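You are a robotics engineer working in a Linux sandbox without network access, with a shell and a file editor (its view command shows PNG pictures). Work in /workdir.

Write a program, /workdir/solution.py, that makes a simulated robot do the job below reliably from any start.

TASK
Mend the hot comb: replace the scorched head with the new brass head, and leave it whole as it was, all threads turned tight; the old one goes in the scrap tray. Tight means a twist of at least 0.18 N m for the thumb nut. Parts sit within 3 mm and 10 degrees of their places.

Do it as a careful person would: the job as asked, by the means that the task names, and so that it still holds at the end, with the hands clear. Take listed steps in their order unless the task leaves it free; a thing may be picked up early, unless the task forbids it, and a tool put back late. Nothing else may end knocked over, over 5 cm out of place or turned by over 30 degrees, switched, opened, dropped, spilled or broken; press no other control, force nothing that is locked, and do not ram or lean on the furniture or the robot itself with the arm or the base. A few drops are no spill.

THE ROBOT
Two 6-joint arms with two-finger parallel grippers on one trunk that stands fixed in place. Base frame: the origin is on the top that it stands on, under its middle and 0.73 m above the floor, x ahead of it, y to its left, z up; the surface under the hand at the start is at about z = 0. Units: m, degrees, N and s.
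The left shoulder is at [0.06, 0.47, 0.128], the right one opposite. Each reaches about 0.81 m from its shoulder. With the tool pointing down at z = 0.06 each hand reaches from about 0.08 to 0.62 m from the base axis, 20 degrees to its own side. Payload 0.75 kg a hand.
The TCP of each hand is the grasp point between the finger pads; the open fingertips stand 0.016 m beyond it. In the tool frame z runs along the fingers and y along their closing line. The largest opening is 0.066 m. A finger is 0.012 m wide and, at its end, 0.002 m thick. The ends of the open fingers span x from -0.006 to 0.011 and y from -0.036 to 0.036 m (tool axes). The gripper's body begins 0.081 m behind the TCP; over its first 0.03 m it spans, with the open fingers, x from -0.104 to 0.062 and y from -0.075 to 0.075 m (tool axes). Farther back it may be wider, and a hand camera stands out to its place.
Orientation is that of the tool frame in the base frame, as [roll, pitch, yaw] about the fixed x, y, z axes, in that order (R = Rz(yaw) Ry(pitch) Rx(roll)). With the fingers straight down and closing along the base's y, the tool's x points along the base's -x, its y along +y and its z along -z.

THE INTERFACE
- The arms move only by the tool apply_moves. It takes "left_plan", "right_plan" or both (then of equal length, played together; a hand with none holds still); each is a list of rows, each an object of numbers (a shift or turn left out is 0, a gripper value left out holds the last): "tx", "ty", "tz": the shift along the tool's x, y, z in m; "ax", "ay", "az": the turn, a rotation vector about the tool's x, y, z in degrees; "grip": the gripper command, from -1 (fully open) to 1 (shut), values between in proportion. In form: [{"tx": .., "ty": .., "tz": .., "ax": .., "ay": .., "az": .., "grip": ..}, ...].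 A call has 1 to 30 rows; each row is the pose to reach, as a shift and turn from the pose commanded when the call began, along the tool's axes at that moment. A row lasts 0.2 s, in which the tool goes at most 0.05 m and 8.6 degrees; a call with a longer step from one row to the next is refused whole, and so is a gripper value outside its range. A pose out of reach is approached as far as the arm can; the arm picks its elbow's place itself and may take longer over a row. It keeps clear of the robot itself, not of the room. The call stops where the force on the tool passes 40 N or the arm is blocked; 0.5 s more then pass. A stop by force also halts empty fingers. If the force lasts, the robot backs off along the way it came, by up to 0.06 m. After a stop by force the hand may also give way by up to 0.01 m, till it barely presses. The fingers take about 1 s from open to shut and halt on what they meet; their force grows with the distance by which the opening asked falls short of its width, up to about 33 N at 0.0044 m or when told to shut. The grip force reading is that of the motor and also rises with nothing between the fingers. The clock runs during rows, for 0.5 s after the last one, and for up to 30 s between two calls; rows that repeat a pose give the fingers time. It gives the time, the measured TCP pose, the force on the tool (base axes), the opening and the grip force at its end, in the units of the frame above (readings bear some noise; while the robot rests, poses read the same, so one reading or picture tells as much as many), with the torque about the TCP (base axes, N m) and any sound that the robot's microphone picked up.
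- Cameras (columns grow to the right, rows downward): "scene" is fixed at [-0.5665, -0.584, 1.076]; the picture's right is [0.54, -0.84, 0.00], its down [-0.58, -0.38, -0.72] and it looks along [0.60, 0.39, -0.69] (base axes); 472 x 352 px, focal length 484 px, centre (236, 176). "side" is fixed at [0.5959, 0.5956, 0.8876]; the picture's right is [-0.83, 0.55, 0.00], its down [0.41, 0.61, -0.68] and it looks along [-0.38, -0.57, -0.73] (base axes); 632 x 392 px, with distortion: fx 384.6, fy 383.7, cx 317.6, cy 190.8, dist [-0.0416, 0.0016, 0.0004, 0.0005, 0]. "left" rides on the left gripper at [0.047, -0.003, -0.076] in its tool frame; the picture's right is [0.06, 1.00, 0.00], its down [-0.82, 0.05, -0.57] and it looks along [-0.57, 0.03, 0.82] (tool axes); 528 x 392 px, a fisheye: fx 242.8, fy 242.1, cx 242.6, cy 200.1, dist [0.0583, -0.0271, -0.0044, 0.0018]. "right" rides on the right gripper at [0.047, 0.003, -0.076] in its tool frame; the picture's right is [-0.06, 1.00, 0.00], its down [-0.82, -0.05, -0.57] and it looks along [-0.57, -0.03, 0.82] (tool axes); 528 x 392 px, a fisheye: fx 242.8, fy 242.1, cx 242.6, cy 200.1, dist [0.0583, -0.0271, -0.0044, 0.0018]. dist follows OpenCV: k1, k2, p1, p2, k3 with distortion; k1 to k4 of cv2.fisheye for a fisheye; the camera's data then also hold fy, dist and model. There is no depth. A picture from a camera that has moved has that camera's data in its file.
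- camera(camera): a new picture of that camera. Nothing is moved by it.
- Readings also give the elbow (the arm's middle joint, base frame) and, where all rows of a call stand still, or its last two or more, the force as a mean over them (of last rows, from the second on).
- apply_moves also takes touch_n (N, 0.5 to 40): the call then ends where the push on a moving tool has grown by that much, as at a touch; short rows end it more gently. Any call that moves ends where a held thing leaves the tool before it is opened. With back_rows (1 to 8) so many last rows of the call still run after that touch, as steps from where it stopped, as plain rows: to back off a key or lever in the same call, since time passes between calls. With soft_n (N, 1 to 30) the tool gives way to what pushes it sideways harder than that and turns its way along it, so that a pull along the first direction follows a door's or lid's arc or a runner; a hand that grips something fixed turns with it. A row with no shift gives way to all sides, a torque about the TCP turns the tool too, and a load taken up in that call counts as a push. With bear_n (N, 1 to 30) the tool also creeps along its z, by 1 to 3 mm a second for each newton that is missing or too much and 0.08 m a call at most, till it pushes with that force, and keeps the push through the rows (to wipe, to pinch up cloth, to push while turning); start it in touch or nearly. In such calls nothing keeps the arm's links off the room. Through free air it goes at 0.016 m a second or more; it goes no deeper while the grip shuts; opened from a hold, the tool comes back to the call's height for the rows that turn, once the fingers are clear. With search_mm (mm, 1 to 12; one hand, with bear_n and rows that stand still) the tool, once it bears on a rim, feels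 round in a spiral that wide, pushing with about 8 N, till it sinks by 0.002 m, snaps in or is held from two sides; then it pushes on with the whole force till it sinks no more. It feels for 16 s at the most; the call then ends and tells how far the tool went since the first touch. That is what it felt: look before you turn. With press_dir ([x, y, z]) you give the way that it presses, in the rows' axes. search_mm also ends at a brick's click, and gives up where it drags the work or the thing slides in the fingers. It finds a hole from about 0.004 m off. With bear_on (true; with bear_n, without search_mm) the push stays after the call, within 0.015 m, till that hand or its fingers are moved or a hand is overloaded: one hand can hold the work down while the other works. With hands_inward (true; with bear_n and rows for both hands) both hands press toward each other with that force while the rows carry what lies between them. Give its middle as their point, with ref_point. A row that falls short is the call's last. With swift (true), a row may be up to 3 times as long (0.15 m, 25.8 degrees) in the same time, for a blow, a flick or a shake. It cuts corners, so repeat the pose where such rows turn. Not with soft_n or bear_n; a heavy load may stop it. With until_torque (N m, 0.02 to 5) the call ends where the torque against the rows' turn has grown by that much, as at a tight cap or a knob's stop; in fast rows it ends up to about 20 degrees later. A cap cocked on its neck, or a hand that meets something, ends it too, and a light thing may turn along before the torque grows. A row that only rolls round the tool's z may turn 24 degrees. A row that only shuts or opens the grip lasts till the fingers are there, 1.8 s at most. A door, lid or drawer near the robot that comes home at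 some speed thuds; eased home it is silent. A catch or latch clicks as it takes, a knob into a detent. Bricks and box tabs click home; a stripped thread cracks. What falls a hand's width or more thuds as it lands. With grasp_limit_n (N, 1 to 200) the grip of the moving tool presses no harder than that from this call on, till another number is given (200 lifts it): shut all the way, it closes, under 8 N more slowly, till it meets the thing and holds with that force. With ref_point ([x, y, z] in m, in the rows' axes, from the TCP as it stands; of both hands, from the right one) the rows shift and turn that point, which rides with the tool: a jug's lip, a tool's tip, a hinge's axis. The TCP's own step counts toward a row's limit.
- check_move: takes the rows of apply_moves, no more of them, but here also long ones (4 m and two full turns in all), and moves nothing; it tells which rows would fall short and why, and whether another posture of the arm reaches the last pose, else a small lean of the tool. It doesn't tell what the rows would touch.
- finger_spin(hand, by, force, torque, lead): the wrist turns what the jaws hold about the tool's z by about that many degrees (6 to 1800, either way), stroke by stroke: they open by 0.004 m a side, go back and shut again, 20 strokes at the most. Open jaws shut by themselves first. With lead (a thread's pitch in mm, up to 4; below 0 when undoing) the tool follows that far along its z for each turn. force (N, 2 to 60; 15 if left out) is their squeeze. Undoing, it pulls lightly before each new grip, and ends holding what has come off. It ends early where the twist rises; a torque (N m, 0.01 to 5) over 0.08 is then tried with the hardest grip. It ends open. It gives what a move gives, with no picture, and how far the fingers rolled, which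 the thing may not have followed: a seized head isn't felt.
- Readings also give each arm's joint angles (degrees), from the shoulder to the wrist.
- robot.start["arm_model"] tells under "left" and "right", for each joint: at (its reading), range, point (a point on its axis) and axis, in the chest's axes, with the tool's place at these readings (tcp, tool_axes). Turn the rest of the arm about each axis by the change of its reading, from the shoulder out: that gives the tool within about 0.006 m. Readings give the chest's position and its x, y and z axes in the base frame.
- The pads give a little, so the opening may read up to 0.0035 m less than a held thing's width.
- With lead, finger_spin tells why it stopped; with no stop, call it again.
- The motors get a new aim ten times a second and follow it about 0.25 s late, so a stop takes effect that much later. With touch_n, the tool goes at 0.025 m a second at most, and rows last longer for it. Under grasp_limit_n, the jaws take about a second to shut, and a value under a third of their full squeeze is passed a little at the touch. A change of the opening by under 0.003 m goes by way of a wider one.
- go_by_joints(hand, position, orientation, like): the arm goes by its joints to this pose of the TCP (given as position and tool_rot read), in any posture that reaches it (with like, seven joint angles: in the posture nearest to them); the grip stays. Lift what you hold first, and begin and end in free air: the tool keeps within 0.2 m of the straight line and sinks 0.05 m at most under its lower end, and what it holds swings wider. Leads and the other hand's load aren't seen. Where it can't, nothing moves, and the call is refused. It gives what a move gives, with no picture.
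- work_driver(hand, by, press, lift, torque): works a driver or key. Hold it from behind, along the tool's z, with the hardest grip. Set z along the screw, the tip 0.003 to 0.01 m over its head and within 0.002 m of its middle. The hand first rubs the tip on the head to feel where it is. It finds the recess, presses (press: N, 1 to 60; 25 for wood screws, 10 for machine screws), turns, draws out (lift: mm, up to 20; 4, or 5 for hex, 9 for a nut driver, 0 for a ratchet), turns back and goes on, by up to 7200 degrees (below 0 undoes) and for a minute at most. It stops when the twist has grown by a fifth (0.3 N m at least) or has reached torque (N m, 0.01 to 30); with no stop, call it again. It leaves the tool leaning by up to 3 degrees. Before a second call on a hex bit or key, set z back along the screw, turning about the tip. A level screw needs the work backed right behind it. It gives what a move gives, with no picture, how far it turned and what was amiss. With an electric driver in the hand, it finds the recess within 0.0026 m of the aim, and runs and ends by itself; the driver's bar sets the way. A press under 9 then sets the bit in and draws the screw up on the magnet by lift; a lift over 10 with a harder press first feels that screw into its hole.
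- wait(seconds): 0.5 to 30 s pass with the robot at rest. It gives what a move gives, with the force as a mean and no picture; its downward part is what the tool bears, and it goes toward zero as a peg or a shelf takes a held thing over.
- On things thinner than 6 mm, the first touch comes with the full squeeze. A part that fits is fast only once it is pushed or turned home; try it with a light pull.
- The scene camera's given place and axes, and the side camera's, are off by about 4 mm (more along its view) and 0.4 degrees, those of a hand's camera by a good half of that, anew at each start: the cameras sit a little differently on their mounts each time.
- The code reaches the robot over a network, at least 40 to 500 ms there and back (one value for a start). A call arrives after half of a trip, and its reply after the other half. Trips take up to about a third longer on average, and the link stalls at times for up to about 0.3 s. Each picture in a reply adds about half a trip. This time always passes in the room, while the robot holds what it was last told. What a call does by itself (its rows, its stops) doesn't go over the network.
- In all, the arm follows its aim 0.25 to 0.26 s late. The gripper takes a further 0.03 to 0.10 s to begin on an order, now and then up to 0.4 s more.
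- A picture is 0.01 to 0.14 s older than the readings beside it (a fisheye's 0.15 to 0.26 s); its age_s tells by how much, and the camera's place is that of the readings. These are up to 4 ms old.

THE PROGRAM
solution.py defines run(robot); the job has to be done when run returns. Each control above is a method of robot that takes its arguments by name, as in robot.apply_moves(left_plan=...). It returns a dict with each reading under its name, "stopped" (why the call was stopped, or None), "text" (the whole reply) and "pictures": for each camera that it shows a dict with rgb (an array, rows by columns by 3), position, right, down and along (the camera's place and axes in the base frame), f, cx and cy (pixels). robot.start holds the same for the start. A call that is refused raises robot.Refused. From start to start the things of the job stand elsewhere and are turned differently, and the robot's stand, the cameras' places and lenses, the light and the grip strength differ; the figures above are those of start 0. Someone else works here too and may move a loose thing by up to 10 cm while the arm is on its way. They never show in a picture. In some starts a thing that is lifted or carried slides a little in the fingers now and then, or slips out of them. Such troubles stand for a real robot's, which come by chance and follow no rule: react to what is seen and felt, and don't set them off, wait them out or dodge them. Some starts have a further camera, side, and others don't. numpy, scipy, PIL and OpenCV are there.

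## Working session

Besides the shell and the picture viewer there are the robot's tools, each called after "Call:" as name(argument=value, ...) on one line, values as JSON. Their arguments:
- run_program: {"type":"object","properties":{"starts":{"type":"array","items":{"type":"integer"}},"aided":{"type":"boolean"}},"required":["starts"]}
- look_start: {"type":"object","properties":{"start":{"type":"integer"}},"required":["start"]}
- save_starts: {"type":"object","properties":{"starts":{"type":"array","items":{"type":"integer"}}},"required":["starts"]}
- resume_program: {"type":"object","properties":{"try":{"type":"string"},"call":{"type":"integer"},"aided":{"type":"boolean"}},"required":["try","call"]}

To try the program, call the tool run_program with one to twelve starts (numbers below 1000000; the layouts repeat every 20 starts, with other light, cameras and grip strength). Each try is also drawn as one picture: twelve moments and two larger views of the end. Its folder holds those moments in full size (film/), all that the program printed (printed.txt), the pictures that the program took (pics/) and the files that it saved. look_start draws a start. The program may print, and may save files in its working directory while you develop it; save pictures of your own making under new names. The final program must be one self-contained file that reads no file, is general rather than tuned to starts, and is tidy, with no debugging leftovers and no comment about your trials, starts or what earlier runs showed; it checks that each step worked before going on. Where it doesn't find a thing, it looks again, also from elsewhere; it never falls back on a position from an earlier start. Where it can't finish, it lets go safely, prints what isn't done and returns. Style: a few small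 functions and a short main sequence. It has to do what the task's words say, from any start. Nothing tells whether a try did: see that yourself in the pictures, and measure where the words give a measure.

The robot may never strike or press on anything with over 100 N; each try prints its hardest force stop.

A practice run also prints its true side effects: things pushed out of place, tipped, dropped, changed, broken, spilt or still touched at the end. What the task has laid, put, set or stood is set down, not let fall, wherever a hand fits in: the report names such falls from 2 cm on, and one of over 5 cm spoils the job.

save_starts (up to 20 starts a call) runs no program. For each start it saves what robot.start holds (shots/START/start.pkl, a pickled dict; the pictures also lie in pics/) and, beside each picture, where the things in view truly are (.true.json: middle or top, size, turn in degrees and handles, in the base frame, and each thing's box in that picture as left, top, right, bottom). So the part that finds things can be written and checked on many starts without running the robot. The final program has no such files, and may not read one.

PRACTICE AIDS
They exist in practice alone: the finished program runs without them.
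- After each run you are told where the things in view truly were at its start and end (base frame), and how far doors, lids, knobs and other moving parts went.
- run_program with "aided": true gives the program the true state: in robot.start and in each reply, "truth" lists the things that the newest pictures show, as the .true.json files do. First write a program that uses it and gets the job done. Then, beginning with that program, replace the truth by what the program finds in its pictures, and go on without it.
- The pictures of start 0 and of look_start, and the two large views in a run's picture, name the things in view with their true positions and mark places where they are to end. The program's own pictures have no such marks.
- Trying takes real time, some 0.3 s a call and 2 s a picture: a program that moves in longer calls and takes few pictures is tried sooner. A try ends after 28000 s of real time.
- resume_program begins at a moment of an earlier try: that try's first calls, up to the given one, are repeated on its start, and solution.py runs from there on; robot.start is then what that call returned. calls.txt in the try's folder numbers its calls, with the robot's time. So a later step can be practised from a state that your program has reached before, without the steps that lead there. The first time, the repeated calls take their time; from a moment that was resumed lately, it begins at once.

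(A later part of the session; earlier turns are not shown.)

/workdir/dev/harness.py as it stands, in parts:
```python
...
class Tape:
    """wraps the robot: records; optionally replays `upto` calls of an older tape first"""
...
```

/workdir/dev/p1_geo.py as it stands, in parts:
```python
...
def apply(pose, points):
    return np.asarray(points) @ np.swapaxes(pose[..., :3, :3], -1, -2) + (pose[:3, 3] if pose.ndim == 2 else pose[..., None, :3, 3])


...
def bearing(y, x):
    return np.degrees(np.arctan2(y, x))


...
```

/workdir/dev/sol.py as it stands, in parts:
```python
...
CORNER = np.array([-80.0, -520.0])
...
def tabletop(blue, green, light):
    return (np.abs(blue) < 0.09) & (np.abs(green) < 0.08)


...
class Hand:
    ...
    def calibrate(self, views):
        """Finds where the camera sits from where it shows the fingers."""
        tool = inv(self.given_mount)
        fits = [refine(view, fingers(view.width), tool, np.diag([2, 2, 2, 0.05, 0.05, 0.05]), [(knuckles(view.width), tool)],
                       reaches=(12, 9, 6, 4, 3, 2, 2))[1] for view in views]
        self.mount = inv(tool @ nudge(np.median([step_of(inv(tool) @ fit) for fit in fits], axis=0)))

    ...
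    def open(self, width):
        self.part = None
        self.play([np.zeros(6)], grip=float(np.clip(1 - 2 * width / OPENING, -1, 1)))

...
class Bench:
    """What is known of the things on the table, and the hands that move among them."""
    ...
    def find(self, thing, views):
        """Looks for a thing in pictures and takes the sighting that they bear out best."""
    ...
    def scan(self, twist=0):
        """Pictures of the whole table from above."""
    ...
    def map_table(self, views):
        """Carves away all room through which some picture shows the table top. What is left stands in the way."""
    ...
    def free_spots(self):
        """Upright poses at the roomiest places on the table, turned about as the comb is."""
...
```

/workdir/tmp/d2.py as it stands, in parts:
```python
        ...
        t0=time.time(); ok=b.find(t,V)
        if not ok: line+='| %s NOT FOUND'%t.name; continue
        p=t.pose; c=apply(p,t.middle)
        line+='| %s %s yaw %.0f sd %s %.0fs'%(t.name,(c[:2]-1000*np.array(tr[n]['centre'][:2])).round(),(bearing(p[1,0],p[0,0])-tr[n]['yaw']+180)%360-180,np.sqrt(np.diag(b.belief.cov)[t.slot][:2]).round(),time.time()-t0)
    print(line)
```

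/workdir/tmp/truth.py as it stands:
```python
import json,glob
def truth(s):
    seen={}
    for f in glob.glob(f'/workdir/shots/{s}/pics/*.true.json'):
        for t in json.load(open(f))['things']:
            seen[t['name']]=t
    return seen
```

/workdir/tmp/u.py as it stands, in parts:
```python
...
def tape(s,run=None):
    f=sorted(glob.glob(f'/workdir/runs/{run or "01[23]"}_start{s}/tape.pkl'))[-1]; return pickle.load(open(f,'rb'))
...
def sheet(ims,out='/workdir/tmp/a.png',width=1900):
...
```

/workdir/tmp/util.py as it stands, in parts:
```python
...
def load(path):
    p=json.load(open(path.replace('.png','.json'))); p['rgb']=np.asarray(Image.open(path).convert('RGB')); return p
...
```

Call:
run_program(starts=[40,41,42,45,46,49,50,52,56], aided=true)

```text
start 40: the program ran to its end; ended at 54 s after 23 calls; force stops 0; side effects: none; picture: runs/014_start40/film.png
truly, at the start (base frame, m): brass head middle [0.076, -0.257, 0.007], turned -7.0 degrees; heat guard middle [0.173, -0.027, 0.213], turned -100.0 degrees; thumb nut middle [0.175, -0.015, 0.229], turned -100.0 degrees; scorched head middle [0.173, -0.028, 0.171], turned -100.0 degrees; scrap top [0.23, 0.23, 0.004], turned -100.0 degrees; black hair swatch middle [0.191, 0.41, 0.009], turned 176.0 degrees; leaflet middle [0.422, 0.185, 0.133], turned -105.0 degrees; scrap tray middle [0.23, 0.23, 0.013], turned -100.0 degrees
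truly, at the end (base frame, m): brass head middle [0.076, -0.257, 0.007], turned -7.0 degrees; heat guard middle [0.173, -0.027, 0.213], turned -100.0 degrees; thumb nut middle [0.175, -0.015, 0.229], turned -100.0 degrees; scorched head middle [0.173, -0.028, 0.171], turned -100.0 degrees; scrap top [0.23, 0.23, 0.004], turned -100.0 degrees; leaflet middle [0.422, 0.185, 0.133], turned -105.0 degrees; scrap tray middle [0.23, 0.23, 0.013], turned -100.0 degrees; black hair swatch middle [0.191, 0.41, 0.009], turned 176.0 degrees

start 41: the program ran to its end; ended at 48 s after 23 calls; force stops 0; side effects: none; picture: runs/014_start41/film.png
truly, at the start (base frame, m): brass head middle [0.174, 0.033, 0.036], turned 121.0 degrees; heat guard middle [0.138, -0.063, 0.213], turned -100.0 degrees; thumb nut middle [0.14, -0.05, 0.229], turned -100.0 degrees; scorched head middle [0.138, -0.063, 0.171], turned -100.0 degrees; scrap top [0.195, 0.194, 0.004], turned -100.0 degrees; black hair swatch middle [0.156, 0.374, 0.009], turned 176.0 degrees; leaflet middle [0.429, 0.19, 0.133], turned -82.0 degrees; scrap tray middle [0.195, 0.194, 0.013], turned -100.0 degrees; peg block middle [0.106, -0.237, 0.017], turned -100.0 degrees
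truly, at the end (base frame, m): brass head middle [0.174, 0.033, 0.036], turned 121.0 degrees; heat guard middle [0.138, -0.063, 0.213], turned -100.0 degrees; thumb nut middle [0.14, -0.05, 0.229], turned -100.0 degrees; scorched head middle [0.138, -0.063, 0.171], turned -100.0 degrees; scrap top [0.195, 0.194, 0.004], turned -100.0 degrees; leaflet middle [0.429, 0.19, 0.133], turned -82.0 degrees; scrap tray middle [0.195, 0.194, 0.013], turned -100.0 degrees; black hair swatch middle [0.156, 0.374, 0.009], turned 176.0 degrees; peg block middle [0.106, -0.237, 0.017], turned -100.0 degrees

start 42: the program ran to its end; ended at 46 s after 22 calls; force stops 0; side effects: none; picture: runs/014_start42/film.png
truly, at the start (base frame, m): brass head middle [0.082, -0.077, 0.036], turned -106.0 degrees; heat guard middle [0.138, -0.133, 0.213], turned -100.0 degrees; thumb nut middle [0.14, -0.121, 0.229], turned -100.0 degrees; scorched head middle [0.138, -0.134, 0.171], turned -100.0 degrees; scrap top [0.195, 0.124, 0.004], turned -100.0 degrees; black hair swatch middle [0.156, 0.304, 0.009], turned 176.0 degrees; peg block middle [0.106, -0.307, 0.017], turned -100.0 degrees; leaflet middle [0.443, 0.12, 0.133], turned -112.0 degrees
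truly, at the end (base frame, m): brass head middle [0.082, -0.077, 0.036], turned -106.0 degrees; heat guard middle [0.138, -0.133, 0.213], turned -100.0 degrees; thumb nut middle [0.14, -0.121, 0.229], turned -100.0 degrees; scorched head middle [0.138, -0.134, 0.171], turned -100.0 degrees; scrap top [0.195, 0.124, 0.004], turned -100.0 degrees; leaflet middle [0.443, 0.12, 0.133], turned -112.0 degrees; peg block middle [0.106, -0.307, 0.017], turned -100.0 degrees; black hair swatch middle [0.156, 0.304, 0.009], turned 176.0 degrees; scrap tray middle [0.195, 0.124, 0.013], turned -100.0 degrees

start 45: the program ran to its end; ended at 49 s after 23 calls; force stops 0; side effects: none; picture: runs/014_start45/film.png
truly, at the start (base frame, m): brass head middle [0.3, -0.158, 0.007], turned 165.0 degrees; heat guard middle [0.244, -0.098, 0.213], turned -100.0 degrees; thumb nut middle [0.246, -0.085, 0.229], turned -100.0 degrees; scorched head middle [0.244, -0.099, 0.171], turned -100.0 degrees; scrap top [0.301, 0.159, 0.004], turned -100.0 degrees; black hair swatch middle [0.262, 0.339, 0.009], turned 176.0 degrees; peg block middle [0.212, -0.272, 0.017], turned -100.0 degrees; scrap tray middle [0.301, 0.159, 0.013], turned -100.0 degrees; leaflet middle [0.499, 0.143, 0.133], turned -104.0 degrees
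truly, at the end (base frame, m): brass head middle [0.3, -0.158, 0.007], turned 165.0 degrees; heat guard middle [0.244, -0.098, 0.213], turned -100.0 degrees; thumb nut middle [0.246, -0.085, 0.229], turned -100.0 degrees; scorched head middle [0.244, -0.099, 0.171], turned -100.0 degrees; scrap top [0.301, 0.159, 0.004], turned -100.0 degrees; leaflet middle [0.499, 0.143, 0.133], turned -104.0 degrees; scrap tray middle [0.301, 0.159, 0.013], turned -100.0 degrees; black hair swatch middle [0.262, 0.339, 0.009], turned 176.0 degrees; peg block middle [0.212, -0.272, 0.017], turned -100.0 degrees

start 46: the program ran to its end; ended at 51 s after 23 calls; force stops 0; side effects: none; picture: runs/014_start46/film.png
truly, at the start (base frame, m): brass head middle [0.362, -0.064, 0.036], turned 76.0 degrees; heat guard middle [0.314, -0.027, 0.213], turned -100.0 degrees; thumb nut middle [0.317, -0.015, 0.229], turned -100.0 degrees; scorched head middle [0.314, -0.028, 0.171], turned -100.0 degrees; scrap top [0.372, 0.23, 0.004], turned -100.0 degrees; black hair swatch middle [0.333, 0.41, 0.009], turned 176.0 degrees; scrap tray middle [0.372, 0.23, 0.013], turned -100.0 degrees; peg block middle [0.283, -0.201, 0.017], turned -100.0 degrees
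truly, at the end (base frame, m): brass head middle [0.362, -0.064, 0.036], turned 76.0 degrees; heat guard middle [0.314, -0.027, 0.213], turned -100.0 degrees; thumb nut middle [0.317, -0.015, 0.229], turned -100.0 degrees; scorched head middle [0.314, -0.028, 0.171], turned -100.0 degrees; scrap top [0.372, 0.23, 0.004], turned -100.0 degrees; scrap tray middle [0.372, 0.23, 0.013], turned -100.0 degrees; leaflet middle [0.622, 0.159, 0.133], turned -92.0 degrees; black hair swatch middle [0.333, 0.41, 0.009], turned 176.0 degrees; peg block middle [0.283, -0.201, 0.017], turned -100.0 degrees

start 49: the program ran to its end; ended at 49 s after 23 calls; force stops 0; side effects: none; picture: runs/014_start49/film.png
truly, at the start (base frame, m): brass head middle [0.482, -0.144, 0.007], turned -129.0 degrees; heat guard middle [0.314, 0.043, 0.213], turned -100.0 degrees; thumb nut middle [0.317, 0.056, 0.229], turned -100.0 degrees; scorched head middle [0.314, 0.043, 0.171], turned -100.0 degrees; scrap top [0.372, 0.3, 0.004], turned -100.0 degrees; black hair swatch middle [0.333, 0.48, 0.009], turned 176.0 degrees; scrap tray middle [0.372, 0.3, 0.013], turned -100.0 degrees; leaflet middle [0.574, 0.263, 0.133], turned -93.0 degrees
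truly, at the end (base frame, m): brass head middle [0.482, -0.144, 0.007], turned -129.0 degrees; heat guard middle [0.314, 0.043, 0.213], turned -100.0 degrees; thumb nut middle [0.317, 0.056, 0.229], turned -100.0 degrees; scorched head middle [0.314, 0.043, 0.171], turned -100.0 degrees; scrap top [0.372, 0.3, 0.004], turned -100.0 degrees; leaflet middle [0.574, 0.263, 0.133], turned -93.0 degrees; scrap tray middle [0.372, 0.3, 0.013], turned -100.0 degrees; black hair swatch middle [0.333, 0.48, 0.009], turned 176.0 degrees

start 50: the program ran to its end; ended at 48 s after 22 calls; force stops 0; side effects: none; picture: runs/014_start50/film.png
truly, at the start (base frame, m): brass head middle [0.186, -0.182, 0.036], turned -125.0 degrees; heat guard middle [0.138, -0.063, 0.213], turned -100.0 degrees; thumb nut middle [0.14, -0.05, 0.229], turned -100.0 degrees; scorched head middle [0.138, -0.063, 0.171], turned -100.0 degrees; scrap top [0.195, 0.194, 0.004], turned -100.0 degrees; black hair swatch middle [0.156, 0.374, 0.009], turned 176.0 degrees; leaflet middle [0.436, 0.2, 0.133], turned -93.0 degrees; peg block middle [0.243, -0.183, 0.017], turned -83.0 degrees; scrap tray middle [0.195, 0.194, 0.013], turned -100.0 degrees
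truly, at the end (base frame, m): brass head middle [0.186, -0.182, 0.036], turned -125.0 degrees; heat guard middle [0.138, -0.063, 0.213], turned -100.0 degrees; thumb nut middle [0.14, -0.05, 0.229], turned -100.0 degrees; scorched head middle [0.138, -0.063, 0.171], turned -100.0 degrees; scrap top [0.195, 0.194, 0.004], turned -100.0 degrees; leaflet middle [0.436, 0.2, 0.133], turned -93.0 degrees; peg block middle [0.243, -0.183, 0.017], turned -83.0 degrees; scrap tray middle [0.195, 0.194, 0.013], turned -100.0 degrees; black hair swatch middle [0.156, 0.374, 0.009], turned 176.0 degrees

start 52: the program ran to its end; ended at 54 s after 22 calls; force stops 0; side effects: none; picture: runs/014_start52/film.png
truly, at the start (base frame, m): brass head middle [0.05, -0.312, 0.036], turned 168.0 degrees; heat guard middle [0.173, -0.098, 0.213], turned -100.0 degrees; thumb nut middle [0.175, -0.085, 0.229], turned -100.0 degrees; scorched head middle [0.173, -0.099, 0.171], turned -100.0 degrees; scrap top [0.23, 0.159, 0.004], turned -100.0 degrees; black hair swatch middle [0.191, 0.339, 0.009], turned 176.0 degrees; peg block middle [0.141, -0.272, 0.017], turned -100.0 degrees; leaflet middle [0.456, 0.168, 0.133], turned -101.0 degrees
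truly, at the end (base frame, m): brass head middle [0.05, -0.312, 0.036], turned 168.0 degrees; heat guard middle [0.173, -0.098, 0.213], turned -100.0 degrees; thumb nut middle [0.175, -0.085, 0.229], turned -100.0 degrees; scorched head middle [0.173, -0.099, 0.171], turned -100.0 degrees; scrap top [0.23, 0.159, 0.004], turned -100.0 degrees; leaflet middle [0.456, 0.168, 0.133], turned -101.0 degrees; scrap tray middle [0.23, 0.159, 0.013], turned -100.0 degrees; peg block middle [0.141, -0.272, 0.017], turned -100.0 degrees; black hair swatch middle [0.191, 0.339, 0.009], turned 176.0 degrees

start 56: the program ran to its end; ended at 50 s after 22 calls; force stops 0; side effects: none; picture: runs/014_start56/film.png
truly, at the start (base frame, m): brass head middle [0.126, -0.01, 0.023], turned -119.0 degrees; heat guard middle [0.208, 0.008, 0.213], turned -100.0 degrees; thumb nut middle [0.211, 0.021, 0.229], turned -100.0 degrees; scorched head middle [0.208, 0.007, 0.171], turned -100.0 degrees; scrap top [0.265, 0.265, 0.004], turned -100.0 degrees; leaflet middle [0.487, 0.251, 0.133], turned -107.0 degrees; scrap tray middle [0.265, 0.265, 0.013], turned -100.0 degrees; black hair swatch middle [0.227, 0.445, 0.009], turned 176.0 degrees
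truly, at the end (base frame, m): brass head middle [0.126, -0.01, 0.023], turned -119.0 degrees; heat guard middle [0.208, 0.008, 0.213], turned -100.0 degrees; thumb nut middle [0.211, 0.021, 0.229], turned -100.0 degrees; scorched head middle [0.208, 0.007, 0.171], turned -100.0 degrees; scrap top [0.265, 0.265, 0.004], turned -100.0 degrees; leaflet middle [0.487, 0.251, 0.133], turned -107.0 degrees; scrap tray middle [0.265, 0.265, 0.013], turned -100.0 degrees; black hair swatch middle [0.227, 0.445, 0.009], turned 176.0 degrees
```

```bash
cd /workdir/tmp; cat > d3.py <<'EOF'
from u import *
from harness import Tape
import time
ims=[]
for s in map(int,sys.argv[1:]):
    R=Tape(None,glob.glob(f'/workdir/runs/014_start{s}/tape.pkl')[0]); b=Bench(R)
    V=b.scan()
    for h in b.hands: h.calibrate([v for v in V if v.hand is h])
    tr=R.truth; line='%d '%s
    for t,n in ((b.comb,'thumb nut'),(b.new_head,'brass head'),(b.tray,'scrap tray')):
        t0=time.time(); ok=b.find(t,V)
        if not ok: line+='| %s NOT FOUND'%t.name; continue
        p=t.pose; c=apply(p,t.middle)
        line+='| %s %s yaw %.0f sd %s %.0fs'%(t.name,(c[:2]-1000*np.array(tr[n]['centre'][:2])).round(),(bearing(p[1,0],p[0,0])-tr[n]['yaw']+180)%360-180,np.sqrt(np.diag(b.belief.cov)[t.slot][:2]).round(),time.time()-t0)
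    print(line)
    b.map_table(V)
    im=np.zeros(b.bare.shape+(3,),np.uint8); im[b.bare]=(40,60,120)
    for p in b.clutter[np.argsort(b.clutter[:,2])]:
        i,j=((p[:2]-CORNER)/5).round().astype(int); im[i:i+2,j:j+2]=(255,255,255) if p[2]>130 else (255,min(255,p[2]*2),0)
    for t in (b.comb,b.tray,b.new_head):
        if t.guess is not None:
            for p in np.vstack([apply(t.pose,x.wire) for x in t.solids]):
                i,j=((p[:2]-CORNER)/5).round().astype(int); im[i,j]=(0,255,0)
    for p in b.free_spots()[:,:3,3]:
        i,j=((p[:2]-CORNER)/5).round().astype(int); im[i,j]=(0,255,255)
    ims.append(cv2.resize(im[::-1,::-1],None,fx=3,fy=3,interpolation=cv2.INTER_NEAREST))
    pickle.dump([v.rgb for v in V],open(f'v{s}.pkl','wb'))
pickle.dump(ims,open(f'm{sys.argv[1]}.pkl','wb'))
EOF
(python d3.py 40 41 42 45 46 > o1.txt 2>&1 &  python d3.py 49 50 52 56 > o2.txt 2>&1; wait); cat o1.txt o2.txt; python -c "
from u import *
sheet(pickle.load(open('m40.pkl','rb'))+pickle.load(open('m49.pkl','rb')))
sheet([cv2.resize(i,None,fx=.88,fy=.88) for s in (40,52) for i in pickle.load(open(f'v{s}.pkl','rb'))],'/workdir/tmp/b.png')"
```

```text
40 | comb [4. 6.] yaw -0 sd [4. 4.] 7s| brass head [ 8. -0.] yaw 0 sd [3. 3.] 3s| scrap tray [4. 8.] yaw -180 sd [3. 3.] 5s
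41 | comb [-5. -1.] yaw -1 sd [4. 4.] 7s| brass head [-5.  2.] yaw 1 sd [3. 4.] 4s| scrap tray [-6. -4.] yaw 180 sd [3. 3.] 5s
42 | comb [-6. -3.] yaw -1 sd [4. 4.] 7s| brass head [-5. -2.] yaw -0 sd [4. 4.] 3s| scrap tray [-4. -4.] yaw 179 sd [3. 3.] 5s
45 | comb [-1. -1.] yaw 0 sd [4. 4.] 8s| brass head [-1. -1.] yaw 0 sd [3. 4.] 4s| scrap tray [-3. -2.] yaw 1 sd [3. 4.] 5s
46 | comb [-6.  1.] yaw -0 sd [4. 5.] 6s| brass head [-7. -2.] yaw -0 sd [4. 4.] 3s| scrap tray [-8.  1.] yaw 179 sd [3. 3.] 5s
49 | comb [-0.  2.] yaw -0 sd [6. 5.] 6s| brass head [ -0. -15.] yaw -1 sd [4. 5.] 3s| scrap tray [-2. -8.] yaw 178 sd [3. 4.] 4s
50 | comb [-3.  0.] yaw -1 sd [4. 4.] 7s| brass head [-3. -2.] yaw -0 sd [3. 4.] 4s| scrap tray [-3. -1.] yaw 0 sd [3. 3.] 5s
52 | comb [-7. -3.] yaw -0 sd [4. 4.] 8s| brass head [-7. -3.] yaw 1 sd [3. 3.] 3s| scrap tray [-11.  -5.] yaw 180 sd [3. 3.] 5s
56 | comb [-4. -4.] yaw 1 sd [4. 4.] 8s| brass head [-4. -8.] yaw 107 sd [4. 4.] 4s| scrap tray [-5. -0.] yaw -179 sd [3. 3.] 5s
```

View /workdir/tmp/a.png

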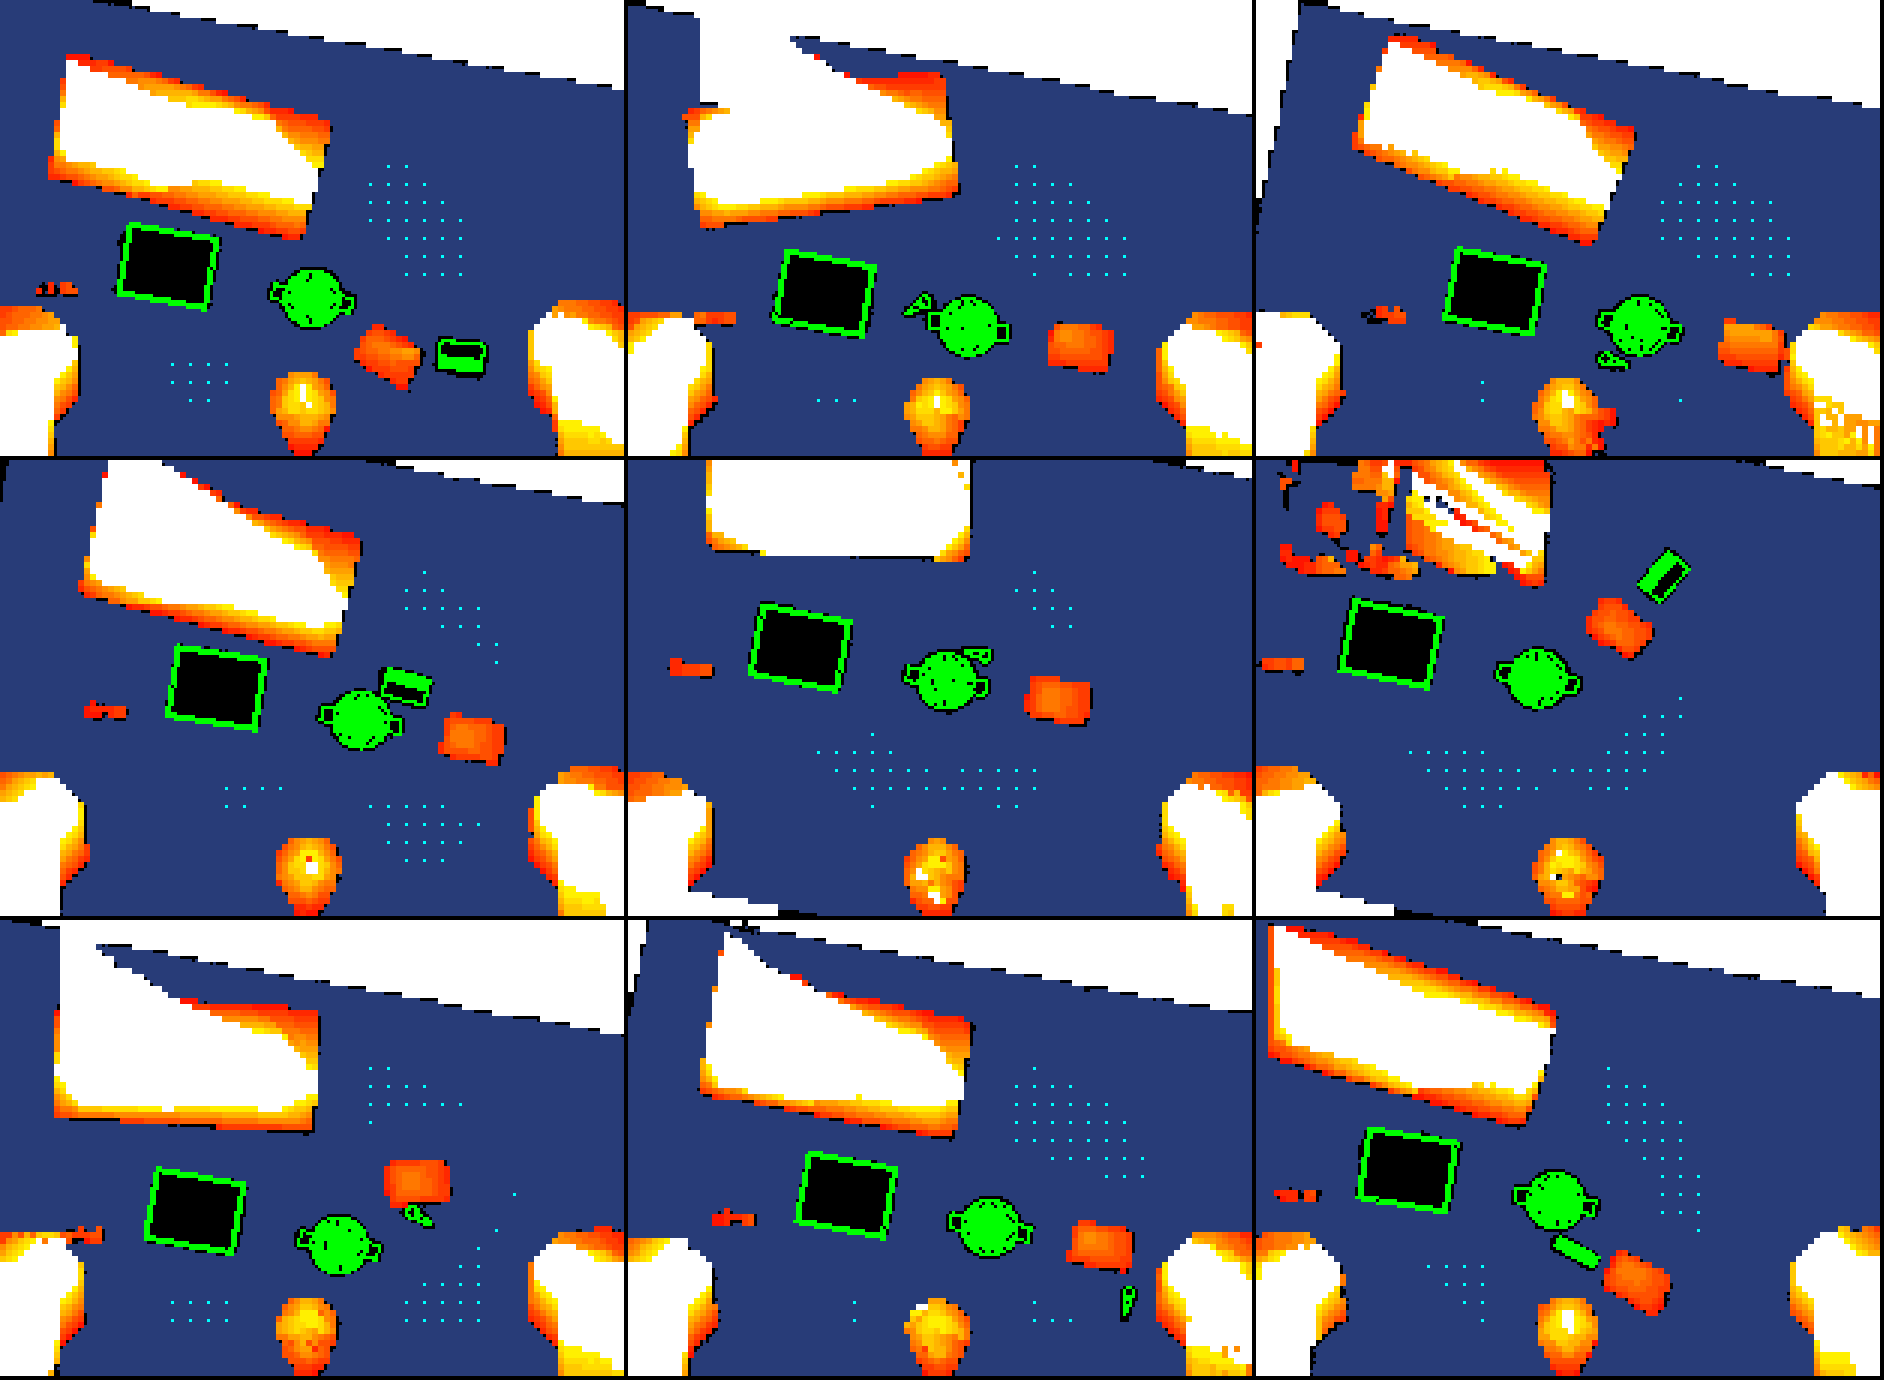

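View /workdir/tmp/b.png

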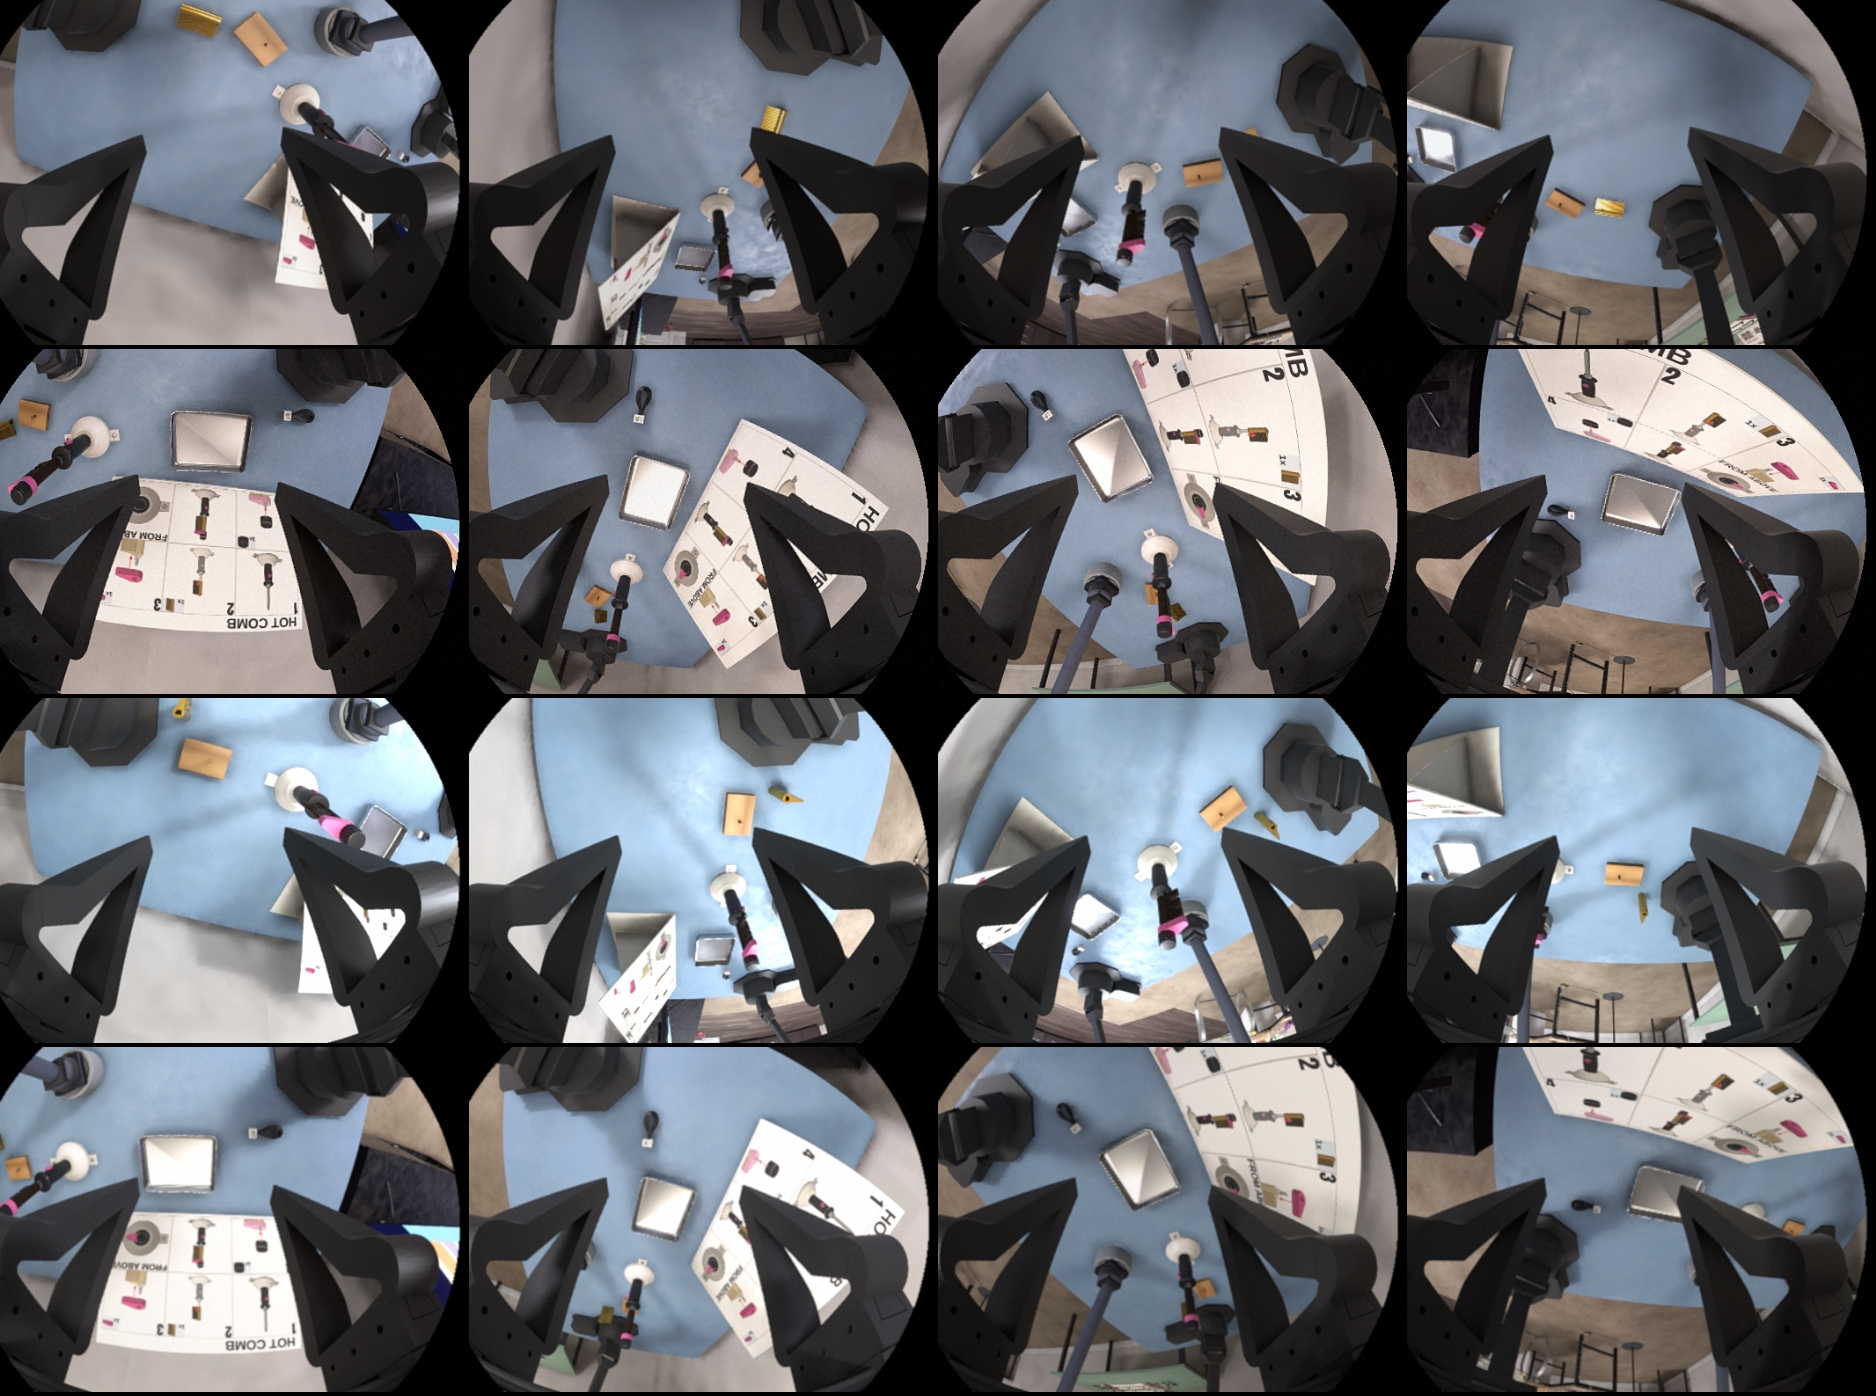

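```bash
cd /workdir/tmp; cat > d4.py <<'EOF'
from u import *
from harness import Tape
s=int(sys.argv[1])
R=Tape(None,glob.glob(f'/workdir/runs/014_start{s}/tape.pkl')[0]); b=Bench(R)
V=b.scan()
ims=[]
for v in V:
    m=tabletop(*v.colours); im=v.rgb.copy(); im[m]=im[m]*.4+np.array([0,150,0]); ims.append(cv2.resize(im,None,fx=.6,fy=.6))
    print(np.median(v.rgb[m],axis=0))
sheet(ims,width=1300)
EOF
python d4.py 49
```

```text
[146. 154. 161.]
[169. 177. 185.]
[147. 154. 160.]
[147. 154. 160.]
[158. 166. 169.]
[171. 181. 186.]
[155. 163. 166.]
[160. 169. 173.]
```

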